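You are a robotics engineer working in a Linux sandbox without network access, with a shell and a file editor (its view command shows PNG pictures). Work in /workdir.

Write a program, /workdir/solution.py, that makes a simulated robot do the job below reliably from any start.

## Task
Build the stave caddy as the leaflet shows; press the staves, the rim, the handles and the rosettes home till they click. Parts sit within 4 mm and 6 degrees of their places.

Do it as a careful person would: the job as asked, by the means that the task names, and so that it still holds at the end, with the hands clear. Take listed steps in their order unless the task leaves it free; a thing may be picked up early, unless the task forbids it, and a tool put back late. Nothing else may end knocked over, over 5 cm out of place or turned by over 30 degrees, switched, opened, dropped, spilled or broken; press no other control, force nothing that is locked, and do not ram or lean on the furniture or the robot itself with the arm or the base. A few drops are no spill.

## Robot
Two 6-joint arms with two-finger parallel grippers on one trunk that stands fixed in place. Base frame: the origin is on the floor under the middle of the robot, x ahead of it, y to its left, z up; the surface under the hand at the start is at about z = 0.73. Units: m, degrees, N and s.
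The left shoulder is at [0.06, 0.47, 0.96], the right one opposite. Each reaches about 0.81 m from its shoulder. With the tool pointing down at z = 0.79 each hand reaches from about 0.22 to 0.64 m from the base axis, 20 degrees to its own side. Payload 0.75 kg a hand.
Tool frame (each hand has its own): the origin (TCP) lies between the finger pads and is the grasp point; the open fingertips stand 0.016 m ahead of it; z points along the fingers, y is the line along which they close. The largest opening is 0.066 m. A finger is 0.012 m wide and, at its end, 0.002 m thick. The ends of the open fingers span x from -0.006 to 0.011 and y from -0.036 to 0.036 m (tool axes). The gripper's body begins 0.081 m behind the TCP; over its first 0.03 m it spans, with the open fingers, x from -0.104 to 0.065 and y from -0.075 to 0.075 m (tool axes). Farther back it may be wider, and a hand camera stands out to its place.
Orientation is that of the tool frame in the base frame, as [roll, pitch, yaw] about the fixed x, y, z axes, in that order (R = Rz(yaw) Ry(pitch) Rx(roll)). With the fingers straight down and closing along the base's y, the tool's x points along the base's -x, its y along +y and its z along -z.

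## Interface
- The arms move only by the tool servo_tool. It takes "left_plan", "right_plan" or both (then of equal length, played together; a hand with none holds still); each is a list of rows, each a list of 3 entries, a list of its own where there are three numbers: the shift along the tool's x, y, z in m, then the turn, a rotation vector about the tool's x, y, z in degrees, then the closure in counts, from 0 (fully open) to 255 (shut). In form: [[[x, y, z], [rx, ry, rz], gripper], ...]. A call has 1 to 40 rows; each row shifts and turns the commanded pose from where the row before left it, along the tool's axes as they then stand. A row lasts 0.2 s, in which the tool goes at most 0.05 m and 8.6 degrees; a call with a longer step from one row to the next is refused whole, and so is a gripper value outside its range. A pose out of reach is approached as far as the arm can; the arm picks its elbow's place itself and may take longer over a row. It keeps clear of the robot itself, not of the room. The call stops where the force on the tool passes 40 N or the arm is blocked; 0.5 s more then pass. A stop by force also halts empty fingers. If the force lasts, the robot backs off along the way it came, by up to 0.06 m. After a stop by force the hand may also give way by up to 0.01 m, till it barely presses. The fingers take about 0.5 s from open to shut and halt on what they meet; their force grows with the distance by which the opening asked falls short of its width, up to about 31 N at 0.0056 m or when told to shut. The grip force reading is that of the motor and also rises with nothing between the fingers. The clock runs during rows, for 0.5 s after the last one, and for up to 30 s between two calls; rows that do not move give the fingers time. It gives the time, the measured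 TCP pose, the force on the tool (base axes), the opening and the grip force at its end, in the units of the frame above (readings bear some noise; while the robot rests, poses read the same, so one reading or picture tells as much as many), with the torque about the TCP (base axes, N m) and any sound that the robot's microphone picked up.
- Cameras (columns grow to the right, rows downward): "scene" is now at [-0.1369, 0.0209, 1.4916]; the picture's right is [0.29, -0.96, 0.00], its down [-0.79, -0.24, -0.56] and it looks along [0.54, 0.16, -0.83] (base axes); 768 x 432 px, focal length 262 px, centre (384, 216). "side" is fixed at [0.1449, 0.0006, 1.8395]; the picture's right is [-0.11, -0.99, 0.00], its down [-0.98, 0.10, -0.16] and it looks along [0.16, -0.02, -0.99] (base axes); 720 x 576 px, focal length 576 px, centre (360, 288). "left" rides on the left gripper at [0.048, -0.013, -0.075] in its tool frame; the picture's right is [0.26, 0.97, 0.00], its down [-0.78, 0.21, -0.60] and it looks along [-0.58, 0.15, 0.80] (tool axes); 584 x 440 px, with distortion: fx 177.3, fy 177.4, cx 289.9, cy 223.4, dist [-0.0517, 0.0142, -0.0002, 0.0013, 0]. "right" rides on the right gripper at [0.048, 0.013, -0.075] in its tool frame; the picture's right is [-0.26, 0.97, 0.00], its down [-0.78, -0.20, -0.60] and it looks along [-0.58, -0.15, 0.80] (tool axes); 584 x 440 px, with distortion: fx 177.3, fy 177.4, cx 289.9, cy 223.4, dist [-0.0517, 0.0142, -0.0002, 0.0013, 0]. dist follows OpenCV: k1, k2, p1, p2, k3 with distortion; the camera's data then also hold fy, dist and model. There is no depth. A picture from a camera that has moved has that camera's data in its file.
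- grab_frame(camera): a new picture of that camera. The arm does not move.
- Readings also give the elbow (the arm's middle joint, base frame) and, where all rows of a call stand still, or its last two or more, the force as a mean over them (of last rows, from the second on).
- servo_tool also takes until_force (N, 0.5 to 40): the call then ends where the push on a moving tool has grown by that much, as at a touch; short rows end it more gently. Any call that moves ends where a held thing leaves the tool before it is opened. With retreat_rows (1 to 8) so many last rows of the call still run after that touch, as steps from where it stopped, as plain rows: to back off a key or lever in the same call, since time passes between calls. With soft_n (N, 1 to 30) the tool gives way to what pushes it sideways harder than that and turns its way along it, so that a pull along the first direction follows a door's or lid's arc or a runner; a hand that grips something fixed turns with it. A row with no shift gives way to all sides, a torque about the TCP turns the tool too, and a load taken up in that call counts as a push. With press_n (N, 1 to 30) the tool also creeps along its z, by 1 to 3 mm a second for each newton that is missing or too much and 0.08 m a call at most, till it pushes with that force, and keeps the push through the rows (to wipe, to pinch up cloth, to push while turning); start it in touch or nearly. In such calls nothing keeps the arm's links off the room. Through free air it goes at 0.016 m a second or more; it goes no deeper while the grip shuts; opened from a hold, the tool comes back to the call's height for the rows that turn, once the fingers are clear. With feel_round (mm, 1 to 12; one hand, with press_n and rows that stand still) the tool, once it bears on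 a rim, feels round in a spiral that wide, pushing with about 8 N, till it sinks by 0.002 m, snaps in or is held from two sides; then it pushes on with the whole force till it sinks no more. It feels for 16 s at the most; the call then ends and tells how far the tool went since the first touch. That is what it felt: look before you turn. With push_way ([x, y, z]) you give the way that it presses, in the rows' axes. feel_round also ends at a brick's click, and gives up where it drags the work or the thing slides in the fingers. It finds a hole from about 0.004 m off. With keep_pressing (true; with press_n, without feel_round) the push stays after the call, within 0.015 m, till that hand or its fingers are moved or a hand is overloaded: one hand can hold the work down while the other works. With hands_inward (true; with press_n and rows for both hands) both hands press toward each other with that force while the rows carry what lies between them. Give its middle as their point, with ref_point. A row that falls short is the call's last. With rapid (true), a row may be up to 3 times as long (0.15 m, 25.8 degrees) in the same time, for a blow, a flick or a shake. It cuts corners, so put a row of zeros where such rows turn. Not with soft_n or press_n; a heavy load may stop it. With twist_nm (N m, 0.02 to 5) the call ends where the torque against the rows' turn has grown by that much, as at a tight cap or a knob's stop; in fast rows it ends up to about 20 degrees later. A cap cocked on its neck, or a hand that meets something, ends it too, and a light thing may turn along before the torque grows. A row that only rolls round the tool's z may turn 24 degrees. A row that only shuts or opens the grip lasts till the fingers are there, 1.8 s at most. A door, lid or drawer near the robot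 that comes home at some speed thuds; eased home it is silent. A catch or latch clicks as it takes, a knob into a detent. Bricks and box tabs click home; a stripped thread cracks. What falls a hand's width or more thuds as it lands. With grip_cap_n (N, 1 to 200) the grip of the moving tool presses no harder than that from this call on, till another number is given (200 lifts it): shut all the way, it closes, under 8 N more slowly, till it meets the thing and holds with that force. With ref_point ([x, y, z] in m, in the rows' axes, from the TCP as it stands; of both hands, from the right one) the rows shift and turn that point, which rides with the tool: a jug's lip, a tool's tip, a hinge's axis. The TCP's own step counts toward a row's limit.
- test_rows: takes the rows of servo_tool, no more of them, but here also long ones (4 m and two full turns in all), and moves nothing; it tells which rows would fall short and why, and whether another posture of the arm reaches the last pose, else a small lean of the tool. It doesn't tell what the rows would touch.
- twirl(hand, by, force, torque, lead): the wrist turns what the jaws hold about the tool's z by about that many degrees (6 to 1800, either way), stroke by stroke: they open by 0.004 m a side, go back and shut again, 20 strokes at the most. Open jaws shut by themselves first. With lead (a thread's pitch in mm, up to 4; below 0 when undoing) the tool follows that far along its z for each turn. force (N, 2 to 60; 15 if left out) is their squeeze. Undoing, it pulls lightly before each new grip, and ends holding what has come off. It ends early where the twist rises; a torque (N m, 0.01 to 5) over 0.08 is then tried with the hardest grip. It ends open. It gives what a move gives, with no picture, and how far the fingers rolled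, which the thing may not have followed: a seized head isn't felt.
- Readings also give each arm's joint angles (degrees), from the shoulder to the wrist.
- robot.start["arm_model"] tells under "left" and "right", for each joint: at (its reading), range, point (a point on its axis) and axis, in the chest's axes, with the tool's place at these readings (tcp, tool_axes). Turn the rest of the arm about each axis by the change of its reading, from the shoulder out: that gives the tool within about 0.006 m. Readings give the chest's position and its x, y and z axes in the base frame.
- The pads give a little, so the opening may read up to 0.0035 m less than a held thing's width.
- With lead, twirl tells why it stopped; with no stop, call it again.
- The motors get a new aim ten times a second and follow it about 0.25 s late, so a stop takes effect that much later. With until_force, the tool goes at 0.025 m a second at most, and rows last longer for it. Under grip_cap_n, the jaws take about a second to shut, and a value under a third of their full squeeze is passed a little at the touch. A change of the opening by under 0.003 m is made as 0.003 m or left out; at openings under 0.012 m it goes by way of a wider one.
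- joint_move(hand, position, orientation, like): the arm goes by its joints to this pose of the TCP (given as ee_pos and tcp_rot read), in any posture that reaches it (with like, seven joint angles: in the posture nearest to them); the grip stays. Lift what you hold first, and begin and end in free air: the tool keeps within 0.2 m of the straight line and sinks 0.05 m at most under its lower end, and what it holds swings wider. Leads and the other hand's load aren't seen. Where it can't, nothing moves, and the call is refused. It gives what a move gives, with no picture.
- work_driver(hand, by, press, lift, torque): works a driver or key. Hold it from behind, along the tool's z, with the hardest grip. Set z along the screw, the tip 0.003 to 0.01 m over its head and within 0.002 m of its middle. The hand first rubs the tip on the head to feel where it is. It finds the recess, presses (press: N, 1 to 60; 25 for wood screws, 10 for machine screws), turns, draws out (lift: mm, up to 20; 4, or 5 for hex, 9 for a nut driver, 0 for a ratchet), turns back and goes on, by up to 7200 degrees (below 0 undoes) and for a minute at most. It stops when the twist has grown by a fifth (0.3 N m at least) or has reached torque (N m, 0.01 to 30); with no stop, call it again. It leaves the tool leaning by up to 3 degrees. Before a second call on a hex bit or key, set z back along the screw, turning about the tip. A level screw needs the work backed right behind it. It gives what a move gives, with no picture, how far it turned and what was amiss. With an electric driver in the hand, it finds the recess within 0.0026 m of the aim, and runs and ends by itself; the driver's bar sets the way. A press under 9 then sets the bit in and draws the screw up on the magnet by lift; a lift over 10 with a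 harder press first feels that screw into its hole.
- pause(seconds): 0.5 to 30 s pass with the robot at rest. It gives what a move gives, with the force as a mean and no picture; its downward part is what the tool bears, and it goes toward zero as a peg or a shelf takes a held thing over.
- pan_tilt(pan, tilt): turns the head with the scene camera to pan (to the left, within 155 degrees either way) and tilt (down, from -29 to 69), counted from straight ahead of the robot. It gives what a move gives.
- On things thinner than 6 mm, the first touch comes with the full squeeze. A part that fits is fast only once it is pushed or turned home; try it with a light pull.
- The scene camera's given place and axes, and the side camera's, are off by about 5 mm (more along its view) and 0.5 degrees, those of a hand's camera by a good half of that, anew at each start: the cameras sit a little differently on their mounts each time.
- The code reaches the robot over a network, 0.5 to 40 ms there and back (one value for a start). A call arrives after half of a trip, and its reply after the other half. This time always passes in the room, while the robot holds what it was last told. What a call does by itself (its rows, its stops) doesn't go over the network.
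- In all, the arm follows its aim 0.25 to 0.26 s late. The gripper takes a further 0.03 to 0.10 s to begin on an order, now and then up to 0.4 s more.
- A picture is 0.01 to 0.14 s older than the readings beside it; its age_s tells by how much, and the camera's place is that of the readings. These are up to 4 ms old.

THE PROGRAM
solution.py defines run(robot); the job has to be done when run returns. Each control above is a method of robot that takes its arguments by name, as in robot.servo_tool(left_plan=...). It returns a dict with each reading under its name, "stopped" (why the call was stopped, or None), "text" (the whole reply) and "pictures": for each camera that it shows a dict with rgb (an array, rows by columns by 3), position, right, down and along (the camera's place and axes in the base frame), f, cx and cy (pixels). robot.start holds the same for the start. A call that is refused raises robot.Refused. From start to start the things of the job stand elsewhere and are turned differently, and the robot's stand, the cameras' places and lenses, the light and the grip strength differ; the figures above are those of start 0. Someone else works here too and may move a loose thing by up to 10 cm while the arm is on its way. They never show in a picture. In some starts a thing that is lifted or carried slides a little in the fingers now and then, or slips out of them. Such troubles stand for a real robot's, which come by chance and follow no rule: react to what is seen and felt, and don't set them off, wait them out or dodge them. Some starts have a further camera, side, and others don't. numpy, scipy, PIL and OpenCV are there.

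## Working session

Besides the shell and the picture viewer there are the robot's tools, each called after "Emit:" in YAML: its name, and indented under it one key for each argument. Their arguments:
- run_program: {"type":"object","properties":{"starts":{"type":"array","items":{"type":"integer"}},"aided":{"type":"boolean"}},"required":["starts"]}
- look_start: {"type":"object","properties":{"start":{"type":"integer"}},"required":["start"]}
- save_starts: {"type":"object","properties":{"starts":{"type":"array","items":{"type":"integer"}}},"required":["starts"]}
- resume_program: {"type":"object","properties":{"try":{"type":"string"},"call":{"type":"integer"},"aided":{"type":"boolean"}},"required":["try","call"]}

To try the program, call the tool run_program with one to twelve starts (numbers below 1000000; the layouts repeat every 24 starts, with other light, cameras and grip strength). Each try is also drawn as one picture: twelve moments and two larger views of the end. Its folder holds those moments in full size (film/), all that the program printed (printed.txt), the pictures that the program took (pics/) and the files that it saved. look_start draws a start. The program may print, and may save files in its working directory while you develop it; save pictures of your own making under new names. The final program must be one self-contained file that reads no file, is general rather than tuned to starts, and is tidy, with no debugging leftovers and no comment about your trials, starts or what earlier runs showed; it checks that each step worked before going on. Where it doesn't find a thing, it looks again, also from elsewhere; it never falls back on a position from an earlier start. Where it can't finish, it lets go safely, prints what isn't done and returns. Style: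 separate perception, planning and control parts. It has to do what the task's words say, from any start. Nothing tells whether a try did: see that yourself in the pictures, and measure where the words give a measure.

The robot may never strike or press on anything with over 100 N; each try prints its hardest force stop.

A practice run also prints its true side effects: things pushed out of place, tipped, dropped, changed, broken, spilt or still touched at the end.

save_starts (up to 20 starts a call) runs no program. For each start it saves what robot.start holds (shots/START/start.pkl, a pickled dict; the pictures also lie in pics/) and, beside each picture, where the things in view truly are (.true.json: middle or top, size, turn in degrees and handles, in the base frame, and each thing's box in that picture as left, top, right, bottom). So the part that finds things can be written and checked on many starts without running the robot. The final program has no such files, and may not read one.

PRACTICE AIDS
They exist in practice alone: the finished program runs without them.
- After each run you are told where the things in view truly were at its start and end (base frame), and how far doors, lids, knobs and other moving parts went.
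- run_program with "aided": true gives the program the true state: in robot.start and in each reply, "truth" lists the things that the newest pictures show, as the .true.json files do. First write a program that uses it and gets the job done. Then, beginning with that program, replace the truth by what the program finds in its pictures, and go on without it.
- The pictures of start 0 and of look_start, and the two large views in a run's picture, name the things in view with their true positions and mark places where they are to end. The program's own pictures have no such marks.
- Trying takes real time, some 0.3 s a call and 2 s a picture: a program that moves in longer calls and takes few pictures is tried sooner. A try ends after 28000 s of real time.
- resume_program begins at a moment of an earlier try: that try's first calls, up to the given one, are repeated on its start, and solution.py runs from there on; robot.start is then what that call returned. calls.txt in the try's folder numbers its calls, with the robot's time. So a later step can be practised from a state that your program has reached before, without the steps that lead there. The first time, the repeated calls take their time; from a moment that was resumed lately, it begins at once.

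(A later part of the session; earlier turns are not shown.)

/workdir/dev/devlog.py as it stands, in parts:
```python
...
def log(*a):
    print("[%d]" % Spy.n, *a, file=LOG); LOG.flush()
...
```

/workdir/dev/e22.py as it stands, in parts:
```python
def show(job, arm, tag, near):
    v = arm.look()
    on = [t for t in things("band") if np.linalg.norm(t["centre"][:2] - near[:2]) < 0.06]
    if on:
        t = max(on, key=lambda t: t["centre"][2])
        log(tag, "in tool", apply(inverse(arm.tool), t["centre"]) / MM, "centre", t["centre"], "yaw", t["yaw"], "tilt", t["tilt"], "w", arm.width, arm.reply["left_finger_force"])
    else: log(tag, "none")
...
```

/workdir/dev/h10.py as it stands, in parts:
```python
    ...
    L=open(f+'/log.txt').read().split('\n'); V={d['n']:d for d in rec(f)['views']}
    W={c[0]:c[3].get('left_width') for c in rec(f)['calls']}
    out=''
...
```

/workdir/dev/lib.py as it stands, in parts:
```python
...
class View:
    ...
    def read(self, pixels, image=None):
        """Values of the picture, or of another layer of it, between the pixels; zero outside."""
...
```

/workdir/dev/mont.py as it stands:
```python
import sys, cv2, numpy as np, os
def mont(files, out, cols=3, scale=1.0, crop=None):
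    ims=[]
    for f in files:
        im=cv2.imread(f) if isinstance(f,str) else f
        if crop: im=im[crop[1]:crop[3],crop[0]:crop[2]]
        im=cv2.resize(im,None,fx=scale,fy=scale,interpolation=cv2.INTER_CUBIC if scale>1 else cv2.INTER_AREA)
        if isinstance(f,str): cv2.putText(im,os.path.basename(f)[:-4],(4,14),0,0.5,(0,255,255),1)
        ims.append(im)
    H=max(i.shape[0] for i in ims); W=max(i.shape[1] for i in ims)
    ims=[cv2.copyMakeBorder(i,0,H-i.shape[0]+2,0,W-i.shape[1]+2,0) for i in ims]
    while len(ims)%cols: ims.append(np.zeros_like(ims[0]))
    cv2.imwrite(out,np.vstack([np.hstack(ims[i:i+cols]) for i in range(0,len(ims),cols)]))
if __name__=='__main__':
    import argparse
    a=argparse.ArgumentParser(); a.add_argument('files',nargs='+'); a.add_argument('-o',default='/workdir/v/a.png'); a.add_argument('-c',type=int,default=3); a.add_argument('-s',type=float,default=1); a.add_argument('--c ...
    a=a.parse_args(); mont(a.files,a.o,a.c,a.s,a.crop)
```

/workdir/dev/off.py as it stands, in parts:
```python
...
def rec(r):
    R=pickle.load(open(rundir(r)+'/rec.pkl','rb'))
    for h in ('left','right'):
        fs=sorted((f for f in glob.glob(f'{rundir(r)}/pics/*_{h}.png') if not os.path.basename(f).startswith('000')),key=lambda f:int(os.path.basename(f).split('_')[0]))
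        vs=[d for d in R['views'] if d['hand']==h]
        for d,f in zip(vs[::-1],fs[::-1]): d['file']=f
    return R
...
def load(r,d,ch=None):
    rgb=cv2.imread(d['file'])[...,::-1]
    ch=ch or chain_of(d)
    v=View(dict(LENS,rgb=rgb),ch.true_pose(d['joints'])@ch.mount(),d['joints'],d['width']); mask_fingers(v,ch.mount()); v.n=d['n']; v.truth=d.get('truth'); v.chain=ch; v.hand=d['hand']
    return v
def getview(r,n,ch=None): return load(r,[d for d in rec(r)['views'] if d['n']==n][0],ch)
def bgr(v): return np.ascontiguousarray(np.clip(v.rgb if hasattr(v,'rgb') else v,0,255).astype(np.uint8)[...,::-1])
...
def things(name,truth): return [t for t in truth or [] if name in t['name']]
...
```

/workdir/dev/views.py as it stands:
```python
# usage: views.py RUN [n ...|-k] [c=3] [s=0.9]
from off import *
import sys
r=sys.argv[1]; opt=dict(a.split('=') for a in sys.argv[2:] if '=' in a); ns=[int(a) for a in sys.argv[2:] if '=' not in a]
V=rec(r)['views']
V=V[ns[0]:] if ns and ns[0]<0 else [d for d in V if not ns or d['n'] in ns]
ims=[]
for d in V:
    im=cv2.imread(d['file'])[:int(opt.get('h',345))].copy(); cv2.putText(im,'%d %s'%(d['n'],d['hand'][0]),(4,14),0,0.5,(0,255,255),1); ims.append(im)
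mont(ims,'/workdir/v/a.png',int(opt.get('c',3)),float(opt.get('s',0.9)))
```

```bash
cd /workdir/dev && ./py views.py 064_start56 444 446 454 456 467 476 478 c=3 && sed -n '/^4[4-7][0-9] /p' ../runs/064_start56/calls.txt | sed -n '7,32p' | cut -c1-160
```

```text
446 752.7 s grab_frame
447 755.2 s servo_tool
448 757.3 s servo_tool
449 759.4 s servo_tool
450 761.9 s servo_tool
451 763.4 s servo_tool
452 765.8 s servo_tool
453 769.5 s servo_tool
454 769.5 s grab_frame
455 773.6 s servo_tool
456 773.6 s grab_frame
457 780.9 s servo_tool
458 782.7 s servo_tool
459 784.2 s servo_tool
460 785.8 s servo_tool
461 787.5 s servo_tool
462 788.8 s servo_tool
463 790.6 s servo_tool
464 792.7 s servo_tool
465 797.4 s servo_tool
466 800.9 s servo_tool
467 800.9 s grab_frame
468 806.8 s servo_tool
469 809.4 s servo_tool
470 810.9 s servo_tool
471 813.0 s servo_tool
```

View /workdir/v/a.png

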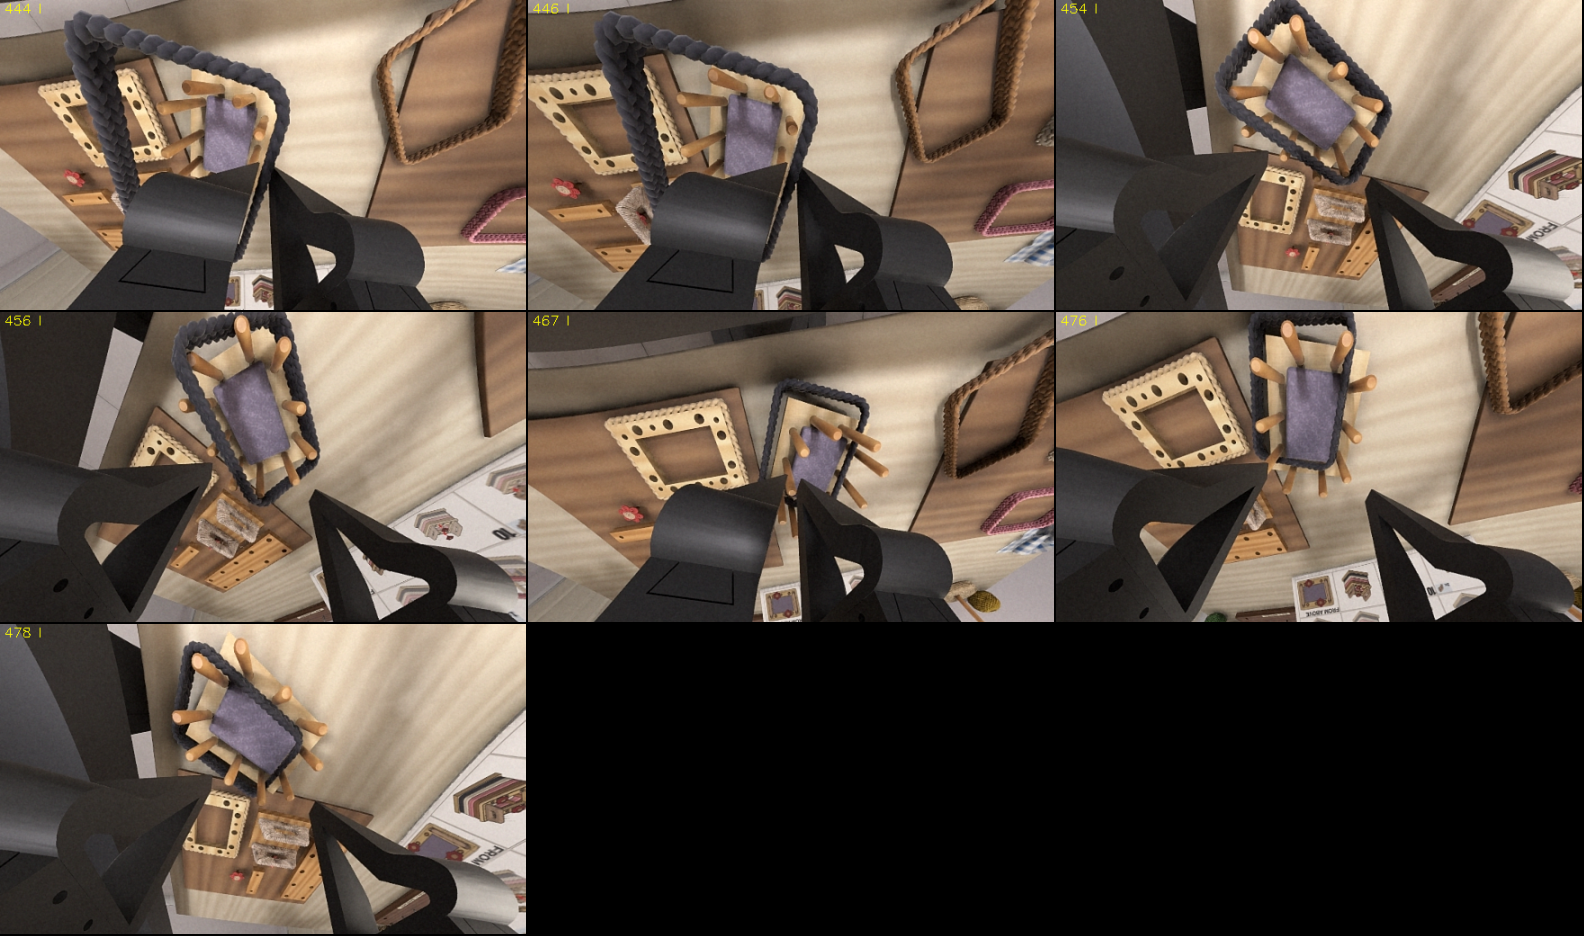

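```bash
cd /workdir/runs && for s in 48 50 57 64 65; do echo "== $s"; grep -B6 -A3 "not to be seen in the fingers\|left the tool;" 064_start$s/log.txt | grep -v "checkpoint\|caddy \|band again\|\] reached" | cut -c1-170; done | head -90
```

```text
== 48
[436] band grip [286.12 387.29 738.  ] 0.0 0.636 0.0 [-18.   48.   15.6]
[443] band reached [-0.35 -0.21 -0.41]
[444] band play 0.009
[448] held band [-5.59  0.1  -0.42  4.73] 0.455
[452] TROUBLE the band is not to be seen in the fingers
[457] band on [  0.77  -9.45  47.17  33.66 -15.47] 0.387 0.3
--
[516] band grip [301.01 223.42 738.  ] 0.0 0.638 0.0 [-18.   48.   15.6]
[521] band reached [ 0.19 -0.   -0.67]
[522] band play 0.009
[526] held band [-4.8   0.71  0.69  5.5 ] 0.451
[530] TROUBLE the band is not to be seen in the fingers
[535] band on [  4.05  -8.71  73.54 -32.57   5.1 ] 0.23 0.079
== 50
[450] free [0.   0.63] [18.  48.  15.6] 0.0 1.0
[454] band reached [-0.76 -0.03  0.31]
[455] band play 0.009
[459] held band [-3.2  -0.1  -0.19 -1.05] 0.462
[464] TROUBLE the band is not to be seen in the fingers
[469] band on [  7.5   10.5   57.08 -29.9   17.  ] 0.455 0.359
== 57
[479] band grip [455.83 202.82 738.  ] 0.0 0.645 0.0 [-18.   48.   15.6]
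[485] band reached [-0.74  2.47 -2.06]
[486] band play 0.008
[490] held band [-5.1  -0.21 -4.    0.92] 0.369
[494] TROUBLE the band is not to be seen in the fingers
[499] band on [  6.45  -6.    78.13   4.03 -26.1 ] 0.205 0.004
== 64
[455] band grip [542.46 395.45 738.  ] 0.0 0.64 0.0 [-18.   48.   15.6]
[460] band reached [ 0.06 -1.2   0.43]
[461] band play 0.009
[465] held band [-0.49  0.42 -1.6   3.27] 0.387
[469] TROUBLE the band is not to be seen in the fingers
[474] band on [  3.28  13.5   46.28 -40.     1.9 ] 0.102 0.0
== 65
[470] free [0.02 0.29] [-18.   48.   15.6] 0.0 0.858
[475] band reached [ 0.01 -0.48 -0.35]
[476] band play 0.009
[480] held band [-5.04 -3.12  1.23 -2.91] 0.429
[484] TROUBLE the band is not to be seen in the fingers
[489] band on [  0.2  -12.22  57.45  38.53   0.4 ] 0.703 0.122
--
[596] band grip [419.47 307.69 738.  ] 0.0 0.639 0.0 [-18.   48.   15.6]
[601] band reached [ 0.51 -0.29 -0.99]
[602] band play 0.009
[606] held band [-1.6  -0.08 -1.12 -1.87] 0.461
[610] TROUBLE the band is not to be seen in the fingers
[615] band on [  5.78 -11.27  44.6   40.    10.6 ] 0.115 0.0
--
[645] band grip [233.08 135.02 738.  ] 0.0 0.62 0.0 [-18.   48.   15.6]
[650] band reached [ 0.4   0.5  -1.05]
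[651] band play 0.009
[656] held band [-5.1  -0.08 -0.42 -1.81] 0.486
[660] TROUBLE the band is not to be seen in the fingers
[665] band on [-1.81 -3.77 69.96 36.03  2.37] 0.186 0.048
--
[667] TRUTH False False [([0.307, -0.023, 0.793], -16.0, 0)]
[671] band grip [237.82 137.52 738.  ] 0.0 0.639 0.0 [-18.   48.   15.6]
[676] band reached [ 0.62 -0.28 -1.02]
[677] band play 0.008
[680]    >> stopped in row 4 (left hand): the held thing left the tool; the commanded pose is now the measured one
[680] TROUBLE the left arm was stopped: stopped in row 4 (left hand): the held thing left the tool; the commanded pose is now the measured one
[683] RESYNC left [-0.06 -0.17  0.07 -0.07 -0.13  0.08  0.08  0.05  0.01 -0.05  0.23  0.06]
```

```bash
cd /workdir/dev && cat > q3.py <<'EOF'
from off import *
ims=[]
for s,n in ((48,448),(48,526),(50,459),(57,490),(64,465),(65,480),(65,606),(65,656),(56,467)):
    v=getview('064_start%d'%s,n); im=bgr(v)[:345].copy(); cv2.putText(im,'%d %d'%(s,n),(4,14),0,0.5,(0,255,255),1); ims.append(im)
    print(s,n,[(t['centre'],t['yaw'],t['tilt']) for t in things('band',v.truth)])
mont(ims,'/workdir/v/a.png',3,0.9)
EOF
./py q3.py | cut -c1-250
```

```text
48 448 [([0.304, -0.025, 0.757], -12.0, 0), ([0.331, 0.368, 0.747], -86.0, 0), ([0.456, 0.393, 0.747], -86.0, 0), ([0.307, 0.223, 0.747], -86.0, 0)]
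48 526 [([0.304, -0.025, 0.757], -12.0, 0), ([0.304, -0.024, 0.775], -12.0, 0), ([0.304, -0.024, 0.793], -12.0, 0), ([0.305, 0.222, 0.747], -86.0, 0)]
50 459 [([0.313, -0.029, 0.757], -10.0, 0), ([0.309, -0.044, 0.821], -16.0, 42), ([0.451, 0.39, 0.747], -91.0, 0), ([0.289, 0.231, 0.747], -91.0, 0)]
57 490 [([0.405, -0.029, 0.757], 163.0, 0), ([0.404, -0.029, 0.775], -17.0, 0), ([0.404, -0.03, 0.793], 163.0, 0), ([0.526, 0.266, 0.747], 85.0, 0)]
64 465 [([0.319, -0.018, 0.757], -17.0, 0), ([0.319, -0.017, 0.775], -17.0, 0), ([0.542, 0.394, 0.747], -97.0, 0), ([0.344, 0.22, 0.747], -54.0, 0)]
65 480 [([0.305, -0.031, 0.806], 167.0, 38), ([0.237, 0.321, 0.747], -88.0, 0), ([0.42, 0.31, 0.747], -89.0, 0), ([0.234, 0.138, 0.747], -129.0, 0)]
65 606 [([0.308, -0.022, 0.757], 164.0, 0), ([0.306, -0.023, 0.775], -16.0, 0), ([0.418, 0.31, 0.747], -88.0, 0), ([0.234, 0.138, 0.747], -129.0, 0)]
65 656 [([0.308, -0.022, 0.757], 164.0, 0), ([0.306, -0.023, 0.775], -16.0, 0), ([0.307, -0.023, 0.793], -16.0, 0), ([0.239, 0.14, 0.747], -127.0, 0)]
56 467 [([0.287, 0.003, 0.766], -23.0, 21), ([0.315, 0.457, 0.747], -90.0, 0), ([0.475, 0.456, 0.747], -90.0, 0), ([0.289, 0.254, 0.747], -154.0, 0)]
```

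View /workdir/v/a.png

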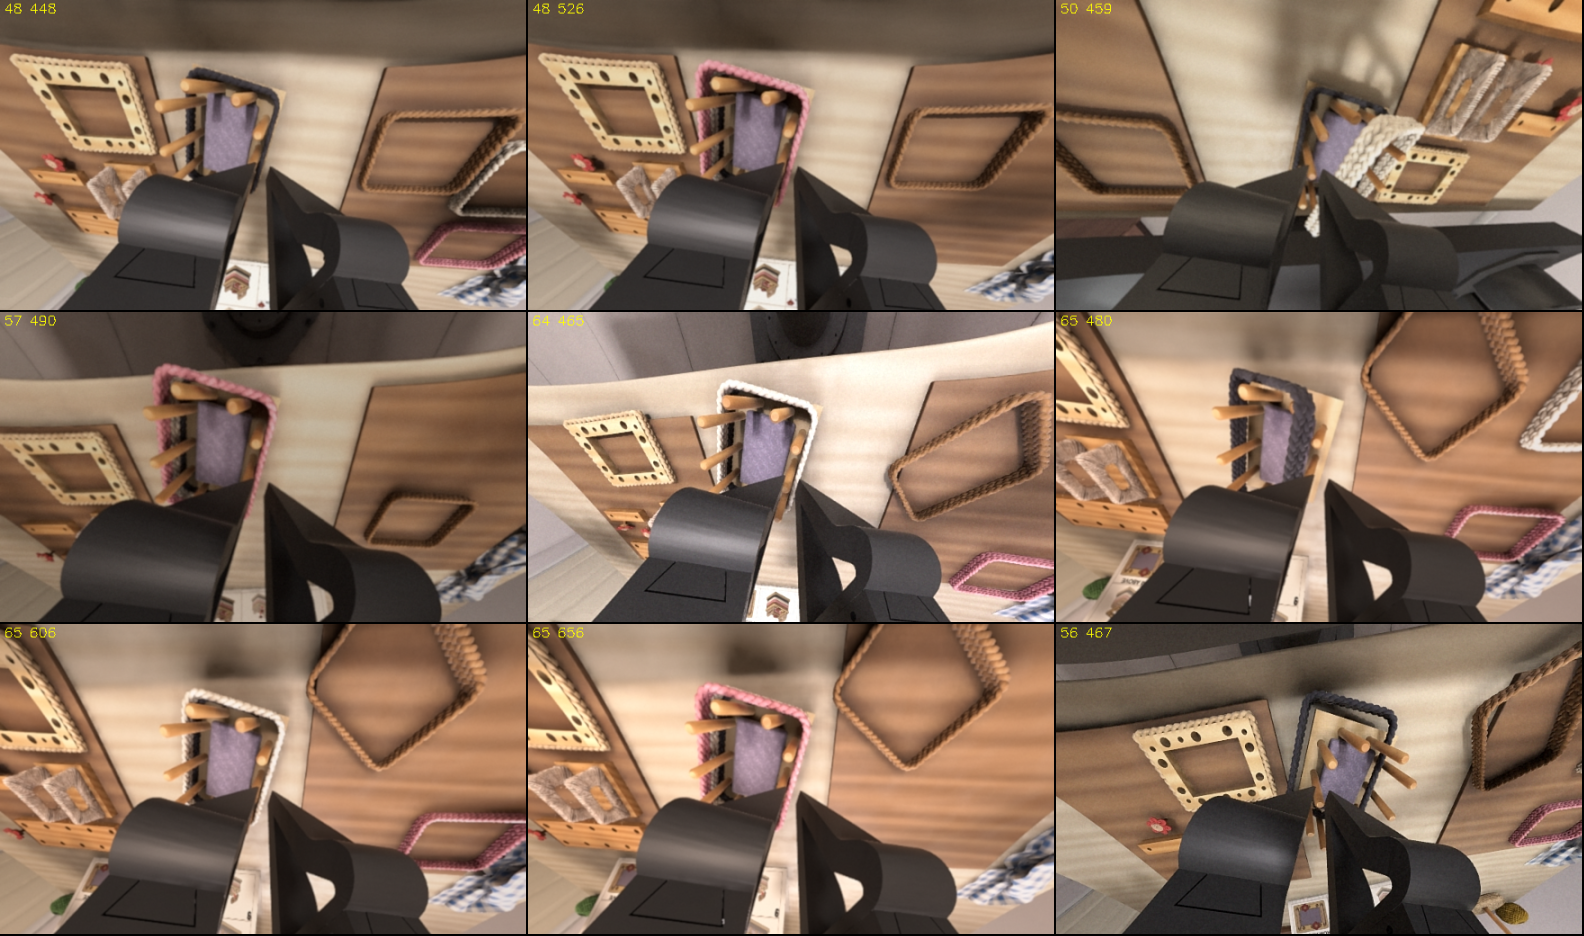

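```bash
cd /workdir/dev && cat > q4.py <<'EOF'
from off import *
import re
rows=[]
for d in sorted(glob.glob('/workdir/runs/0[4-6]*')):
    if not os.path.exists(d+'/log.txt') or not os.path.exists(d+'/rec.pkl'): continue
    L=open(d+'/log.txt').read().split('\n')
    if not any('band play' in l for l in L): continue
    C={c[0]:c for c in pickle.load(open(d+'/rec.pkl','rb'))['calls']}
    for i,l in enumerate(L):
        if 'band play' in l:
            n=int(l[1:l.index(']')]); r=C[n][3]
            reached=L[i-1].split('reached')[-1]
            kind='free' if any(' free ' in x for x in L[i-4:i]) else 'tray'
            nxt=[x for x in L[i+1:i+6] if 'held band' in x or 'TROUBLE' in x][:1]
            ok=nxt and 'held band' in nxt[0] and float(nxt[0].split()[-1])>0.52
            rows.append((kind,r['left_width'],bool(ok),os.path.basename(d),n,reached,r['left_finger_force'],nxt[0].split('] ',1)[1][:60] if nxt else ''))
pickle.dump(rows,open('q4.pkl','wb'))
from collections import Counter
c=Counter((k,w,ok) for k,w,ok,*_ in rows)
for k in sorted(c): print(k,c[k])
for r in rows:
    if not r[2] and r[3]>'050': print(r)
EOF
./py q4.py | cut -c1-200 | head -90; grep -il "squash\|crush\|grip_cap" *.py | head -20
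```

```text
('free', 0.0073, True) 1
('free', 0.0075, True) 1
('free', 0.0078, True) 1
('free', 0.0079, True) 1
('free', 0.0082, True) 1
('free', 0.0083, False) 1
('free', 0.0084, False) 1
('free', 0.0085, False) 1
('free', 0.0085, True) 1
('free', 0.0086, True) 1
('free', 0.009, False) 1
('tray', 0.0072, True) 1
('tray', 0.0073, True) 1
('tray', 0.0074, True) 1
('tray', 0.0075, True) 5
('tray', 0.0076, False) 1
('tray', 0.0076, True) 7
('tray', 0.0077, True) 5
('tray', 0.0078, False) 1
('tray', 0.0078, True) 8
('tray', 0.0079, True) 18
('tray', 0.008, False) 6
('tray', 0.008, True) 31
('tray', 0.0081, False) 3
('tray', 0.0081, True) 9
('tray', 0.0082, False) 2
('tray', 0.0082, True) 10
('tray', 0.0083, True) 4
('tray', 0.0084, True) 4
('tray', 0.0085, False) 2
('tray', 0.0085, True) 4
('tray', 0.0086, False) 1
('tray', 0.0086, True) 3
('tray', 0.0087, False) 1
('tray', 0.0087, True) 1
('tray', 0.0088, False) 2
('tray', 0.0088, True) 2
('tray', 0.009, False) 2
('tray', 0.0092, False) 1
('tray', 0.009, False, '050_start29', 482, ' [ 0.02  0.2  -0.89]', 1.2, 'held band [-0.24  0.1   0.77  6.23] 0.39')
('tray', 0.0087, False, '050_start29', 507, ' [-0.22  0.09 -0.79]', 0.0, 'held band [-0.9   0.73  0.58  4.96] 0.407')
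('tray', 0.0085, False, '050_start29', 630, ' [-0.49  0.06 -0.71]', 1.0, 'held band [-6.34  0.77  0.71  5.14] 0.457')
('tray', 0.0082, False, '050_start33', 460, ' [ -0.96   6.33 -14.04]', 0.0, 'held band [-2.75 -0.08 -0.42 -1.5 ] 0.451')
('tray', 0.0082, False, '050_start35', 476, ' [ 0.    0.76 -1.5 ]', 1.9, 'TROUBLE the left arm was stopped: stopped in row 5 (left han')
('tray', 0.009, False, '050_start44', 521, ' [-0.45 -0.6  -1.79]', 0.2, 'held band [-6.25  0.48  0.48  1.5 ] 0.451')
('free', 0.0084, False, '056_start25', 556, ' [ 10.73   2.71 -23.64]', 0.1, 'held band [-2.74  0.48 -0.92  6.95] 0.499')
('tray', 0.0088, False, '064_start48', 444, ' [-0.35 -0.21 -0.41]', 0.1, 'held band [-5.59  0.1  -0.42  4.73] 0.455')
('tray', 0.0086, False, '064_start48', 522, ' [ 0.19 -0.   -0.67]', 0.3, 'held band [-4.8   0.71  0.69  5.5 ] 0.451')
('free', 0.009, False, '064_start50', 455, ' [-0.76 -0.03  0.31]', 1.0, 'held band [-3.2  -0.1  -0.19 -1.05] 0.462')
('free', 0.0083, False, '064_start56', 463, ' [ 0.23  0.5  -0.82]', 0.0, 'held band [-6.76 -0.23 -6.4  -3.13] 0.434')
('tray', 0.0076, False, '064_start57', 486, ' [-0.74  2.47 -2.06]', 0.0, 'held band [-5.1  -0.21 -4.    0.92] 0.369')
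('tray', 0.0092, False, '064_start64', 461, ' [ 0.06 -1.2   0.43]', 0.9, 'held band [-0.49  0.42 -1.6   3.27] 0.387')
('free', 0.0085, False, '064_start65', 476, ' [ 0.01 -0.48 -0.35]', 0.0, 'held band [-5.04 -3.12  1.23 -2.91] 0.429')
('tray', 0.0088, False, '064_start65', 602, ' [ 0.51 -0.29 -0.99]', 0.0, 'held band [-1.6  -0.08 -1.12 -1.87] 0.461')
('tray', 0.0085, False, '064_start65', 651, ' [ 0.4   0.5  -1.05]', 0.1, 'held band [-5.1  -0.08 -0.42 -1.81] 0.486')
('tray', 0.0078, False, '064_start65', 677, ' [ 0.62 -0.28 -1.02]', 1.1, 'TROUBLE the left arm was stopped: stopped in row 4 (left han')
e10.py
e21.py
e22.py
lib.py
t1.py
t2.py
```

```bash
cd /workdir/dev && cat e21.py e22.py | head -90; ls -la e2[0-4].py e10.py; ls ../runs | awk -F_ '{print $1}' | uniq -c | tr '\n' ' '; grep -il "squash\|crush\|dent\|spoil" ../runs/*/*.txt | head
```

```text
ERR = [(4, 0, 0), (-4, 0, 0), (4, 2, 2), (-4, -2, -2)]
def show(job, arm, tag, band):
    arm.look()
    on = [t for t in things("band") if np.linalg.norm(t["centre"][:2] - band[:2, 3]) < 0.05]
    b = things("base")
    if on and b:
        t = max(on, key=lambda t: t["centre"][2]); b = b[0]
        B = turned_like(flat_pose(*b["centre"][:2], STAVE_TOP, b["yaw"]), band)
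        log(tag, apply(inverse(B), t["centre"]) / MM, "yaw", wrap(t["yaw"] - b["yaw"], 180), "tilt", t["tilt"], "base", b["centre"][:2], "w", arm.width, "tcp", apply(inverse(band), arm.at(TCP)) / MM)
def put_band(self, arm):
    view = self.hover(arm, self.band_places(-0.022))
    load, squashed, backing = sight_held_band(view, arm.tool, arm.load)
    self.confirm_caddy(arm, view.behind([apply(arm.tool @ squashed, bar) for bar in BAND_BODY]))
    true = min(self.band_places(0), key=lambda place: gap(place, arm.tool @ load)[1])
    e = ERR[self.layers]; band = true @ flat_pose(e[0] * MM, e[1] * MM, 0, e[2]); log("ERR", e)

    def wall_at(along, out, up, roll):
        return band @ pose(np.array([along * np.sign(inverse(load)[0, 3]), out, up]) * MM, spin(0, -roll)) @ pose((0, -BAND_HALF[1], 0)) @ inverse(load)

    arm.move(wall_at(-6, 39, 8, 9))
    arm.settle(wall_at(-6, 39, 6, 9), within=0.8 * MM)
    arm.move(wall_at(-6, 39, -1, 9), stride=0.004, free=False)
    show(self, arm, "set", true)
    arm.grip(arm.width + 3.2 * MM)
    arm.move(wall_at(-6, 39, -1, -3), stride=0.003, free=False)
    show(self, arm, "droop", true)
    arm.move(wall_at(8, 39, -2, -3), stride=0.003, free=False)
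    show(self, arm, "plus", true)
    arm.move(wall_at(1, 39, -2, -3), stride=0.003, free=False)
    show(self, arm, "back", true)
    arm.move(wall_at(1, 49, -2, 3), stride=0.003, free=False)
    show(self, arm, "drawn", true)
    arm.move(wall_at(1, 49, -9, 9), stride=0.003, free=False)
    show(self, arm, "low", true)
    arm.grip(0.015)
    arm.rise(0.05)
Job.put_band = put_band
def band_sits(self, arm):
    arm.closure = 0; self.seek_caddy(arm)
    for turn, lean in ((0, 35), (40, 25)):
        self.look_at(arm, self.places["base"][:3, 3] + 0.04 * UP, 0.2, turn, lean)
    on = [t for t in things("band") if np.linalg.norm(t["centre"][:2] - self.places["base"][:2, 3]) < 0.04]
    good = len(on) == self.layers + 1 and all(t["tilt"] < 4 for t in on) and max(t["centre"][2] for t in on) < self.layer_height(1)
    log("TRUTH", good, [(t["centre"], t["yaw"], t["tilt"]) for t in on[-1:]])
    if not good and len(on) > self.layers: checkpoint(self, "hung"); raise SystemError
    return good
Job.band_sits = band_sits
@guarded
def run(robot):
    job = restore(robot, CK)
    job.slip_on_bands()
def show(job, arm, tag, near):
    v = arm.look()
    on = [t for t in things("band") if np.linalg.norm(t["centre"][:2] - near[:2]) < 0.06]
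    if on:
        t = max(on, key=lambda t: t["centre"][2])
        log(tag, "in tool", apply(inverse(arm.tool), t["centre"]) / MM, "centre", t["centre"], "yaw", t["yaw"], "tilt", t["tilt"], "w", arm.width, arm.reply["left_finger_force"])
    else: log(tag, "none")
@guarded
def run(robot):
    job = restore(robot, CK)
    arm = job.left; job.colour = "black"
    job.park(job.right)
    for closure, roll in ((228, 9), (229, 9), (226, 12), (228, 15)):
        band = job.seek_band("black")
        easy, grip, band, _ = best_transfer(arm.chain, band_grips(), 0.022, (either_way(band), job.band_blocks(), 0.1),
                                            (job.band_places(0.006), job.stave_blocks(), 0.04))
        log("TRY", closure, roll, "lean", 180 - tilt_of(grip))
        arm.travel(shifted(band @ grip, 0.07 * UP), SAFE_HEIGHT, 0.04)
        band, backing = fit_band([arm.look().shrunk(2)], band)
        tool = band @ grip
        arm.closure = closure_for(0.022)
        arm.move(shifted(tool, 0.016 * UP), stride=0.02)
        arm.settle(shifted(tool, 0.016 * UP), within=1.2 * MM, tries=3)
        arm.move(tool, stride=0.008)
        arm.closure = closure; arm.send([], rest=5, grip_cap_n=200)
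        mid = band[:3, 3]
        show(job, arm, "closed", mid)
        def rolled(a): return band @ pose((0, 0.048, 0.011), spin(0, -a)) @ pose((0, -0.048, -0.011)) @ grip
        try:
            arm.move(rolled(roll / 2), rolled(roll), stride=0.003, free=False); show(job, arm, "rolled", mid)
            arm.rise(0.04); show(job, arm, "risen", mid)
            arm.move(shifted(rolled(4), 0.05 * UP)); show(job, arm, "level", mid)
            robot.pause(seconds=10); show(job, arm, "waited", mid)
            up = shifted(rolled(4), 0.13 * UP)
            arm.move(up, shifted(up, (0, -0.1, 0)) @ flat_pose(0, 0, 0, 30), up, shifted(rolled(4), 0.05 * UP)); show(job, arm, "carried", mid)
            arm.move(shifted(rolled(4), 0.002 * UP), stride=0.01, free=False)
        except Trouble as t: log("TROUBLE", t)
        arm.grip(0.03); arm.rise(0.05)
-rw-r--r-- 1 agent agent 1596 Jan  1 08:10 e10.py
-rw-r--r-- 1 agent agent 1071 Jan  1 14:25 e20.py
-rw-r--r-- 1 agent agent 2686 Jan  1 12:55 e21.py
-rw-r--r-- 1 agent agent 2205 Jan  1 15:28 e22.py
-rw-r--r-- 1 agent agent 1663 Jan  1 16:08 e23.py
-rw-r--r-- 1 agent agent   82 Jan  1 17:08 e24.py
      1 003       3 004       2 005       2 006       1 007       6 008       1 009       1 010       1 011       1 012       1 013       1 014       1 015       1 016       2 017       2 018       2 019       2 020       2 021       1 022       1 023       1 024       1 025       1 026       1 027       1 028       1 029       1 030       1 031       1 032       1 033       1 034       6 035       1 036       1 037       1 038       1 039       8 040       1 041       1 042      10 043       1 044       1 045      10 046       1 047       1 048       1 049      12 050       1 051       1 052       1 053       1 054       1 055       1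 056       1 057       1 058       1 059       1 060       1 061       1 062       8 063      12 064 
```

```bash
cd /workdir/dev && cat > q5.py <<'EOF'
from off import *
rows=pickle.load(open('q4.pkl','rb'))
last=None
for k,w,ok,d,n,*_ in rows:
    if d<'050': continue
    C={c[0]:c for c in pickle.load(open('/workdir/runs/'+d+'/rec.pkl','rb'))['calls']} if d!=last else C
    if d!=last: print(); print(d,end=' ')
    last=d
    ws=[C[m][3]['left_width']*1000 for m in range(n,n+4) if m in C and 'left_width' in C[m][3]]
    print('%s%s%s'%(k[0],'+' if ok else 'X','/'.join('%.1f'%x for x in ws)),end='  ')
EOF
./py q5.py | cut -c1-200; grep -h -A12 "TRY" ../runs/04[0-2]*/log.txt ../runs/03[6-9]*/log.txt | cut -c1-150 | head -40
```

```text
050_start24 t+7.9/7.9/7.9/7.9  
050_start27 t+8.5/8.5/8.5/8.5  t+8.6/8.1/8.2/8.2  t+8.1/8.2/8.3/8.3  t+7.5/7.3/7.3/7.4  
050_start29 tX9.0/9.0/8.4/8.4  tX8.7/8.3/8.3/8.3  t+7.5/7.6/7.6/7.6  t+7.3/7.3/7.3/7.3  t+7.9/8.3/8.3/8.3  tX8.5/6.5/8.9/8.9  t+7.9/7.9/7.9/7.9  
050_start32 t+8.0/8.4/8.4/8.4  t+8.2/8.0/8.0/8.0  t+8.8/8.4/8.6/8.6  t+8.2/7.8/8.0/8.0  t+8.4/8.2/8.2/8.4  
050_start33 t+7.8/8.2/8.2/8.2  t+8.6/8.2/8.2/8.2  t+8.2/8.2/8.2/8.2  tX8.2/9.0/9.0/9.0  t+8.2/8.2/8.2/8.2  
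050_start35 t+8.0/8.2/8.3/8.3  tX8.2/7.8/8.5/8.0  t+8.0/8.2/8.2/8.2  t+8.0/8.2/8.2/8.2  t+8.0/8.2/8.2/8.2  
050_start37 t+7.5/7.7/7.5/7.5  t+8.6/8.1/8.2/8.3  
050_start39 t+8.2/8.2/8.2/8.2  t+8.0/8.2/8.2/8.2  t+7.8/8.0/8.0/8.0  t+7.8/8.0/8.0/8.0  
050_start40 t+8.2/8.2/8.2/8.2  t+8.2/8.2/8.2/8.2  t+8.2/8.2/8.2/8.2  t+8.2/8.2/8.2/8.2  
050_start42 t+7.2/7.2/7.2/7.2  t+8.4/8.4/8.4/8.4  t+8.7/8.0/8.0/8.0  t+7.6/7.6/7.6/7.6  
050_start43 t+7.8/8.0/8.0/8.0  t+8.0/8.2/8.2/8.2  t+8.4/8.2/8.2/8.2  t+8.0/8.2/8.2/8.2  
050_start44 t+7.6/7.8/7.8/7.8  t+7.8/7.7/7.7/7.7  t+7.4/7.6/7.4/7.4  tX9.0/8.5/8.3/8.3  t+7.6/7.6/7.6/7.6  
055_start37 f+8.6/7.2/7.0  
056_start25 fX8.4/8.6/8.6  f+7.3/7.9/8.3  
057_start46 f+8.5/7.4/7.1  
064_start48 t+7.5/7.5/7.5/7.5  tX8.8/8.8/8.8/8.8  t+7.7/7.9/7.9/7.9  t+7.9/8.1/8.1/8.1  tX8.6/8.6/8.4/8.4  t+7.9/8.1/8.1/8.1  
064_start50 t+8.3/8.1/8.1/8.1  t+8.5/8.3/8.3/8.5  fX9.0/8.6/8.5/8.5  f+7.9/7.7/7.7/7.7  t+7.6/7.4/7.4/7.4  t+7.9/7.9/7.9/8.1  
064_start53 t+7.7/8.0/8.0/8.0  t+8.0/8.0/8.0/8.4  t+8.8/8.4/8.4/8.4  t+8.0/8.4/8.4/8.4  
064_start55 t+8.1/8.4/8.4/8.4  t+8.1/8.1/8.1/8.1  t+8.4/8.4/8.4/8.4  f+7.8/7.8/7.5/7.5  t+7.5/7.5/7.5/7.5  
064_start56 t+8.3/8.3/8.3/8.3  fX8.3/8.3/8.6/8.3  
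064_start57 t+8.0/8.0/8.0/8.0  t+8.0/7.8/7.8/7.8  t+7.6/7.8/7.8/7.8  tX7.6/7.6/7.6/7.6  t+7.8/8.0/7.8/7.8  
064_start60 t+8.0/8.3/8.3/8.3  t+8.0/8.3/8.3/8.3  t+8.0/8.3/8.3/8.3  t+7.7/8.0/8.0/8.0  
064_start61 t+7.7/7.9/7.9/7.9  t+7.7/7.7/7.7/7.7  t+7.9/7.7/7.7/7.7  t+7.9/7.9/7.9/7.9  
064_start63 t+7.9/8.3/8.3/8.3  t+8.3/8.3/8.3/8.3  t+7.9/8.3/8.3/8.3  t+8.3/8.3/8.3/8.3  
064_start64 t+7.6/7.8/7.8/7.8  t+8.1/7.8/8.1/8.1  tX9.2/8.7/8.7/8.7  t+7.8/7.8/7.8/7.8  t+8.1/8.4/8.4/8.4  
064_start65 t+8.5/8.5/8.5/8.5  fX8.5/8.8/8.8/8.8  f+8.2/8.5/8.5/8.5  f+7.5/7.8/7.8/7.8  t+7.8/7.8/7.8/7.8  tX8.8/8.5/8.2/8.2  t+8.2/8.2/8.2/8.2  tX8.5/8.5/8.2/8.2  tX7.8/7.5/8.5/8.2  t+8.5/8.2/8.2/8.2
```

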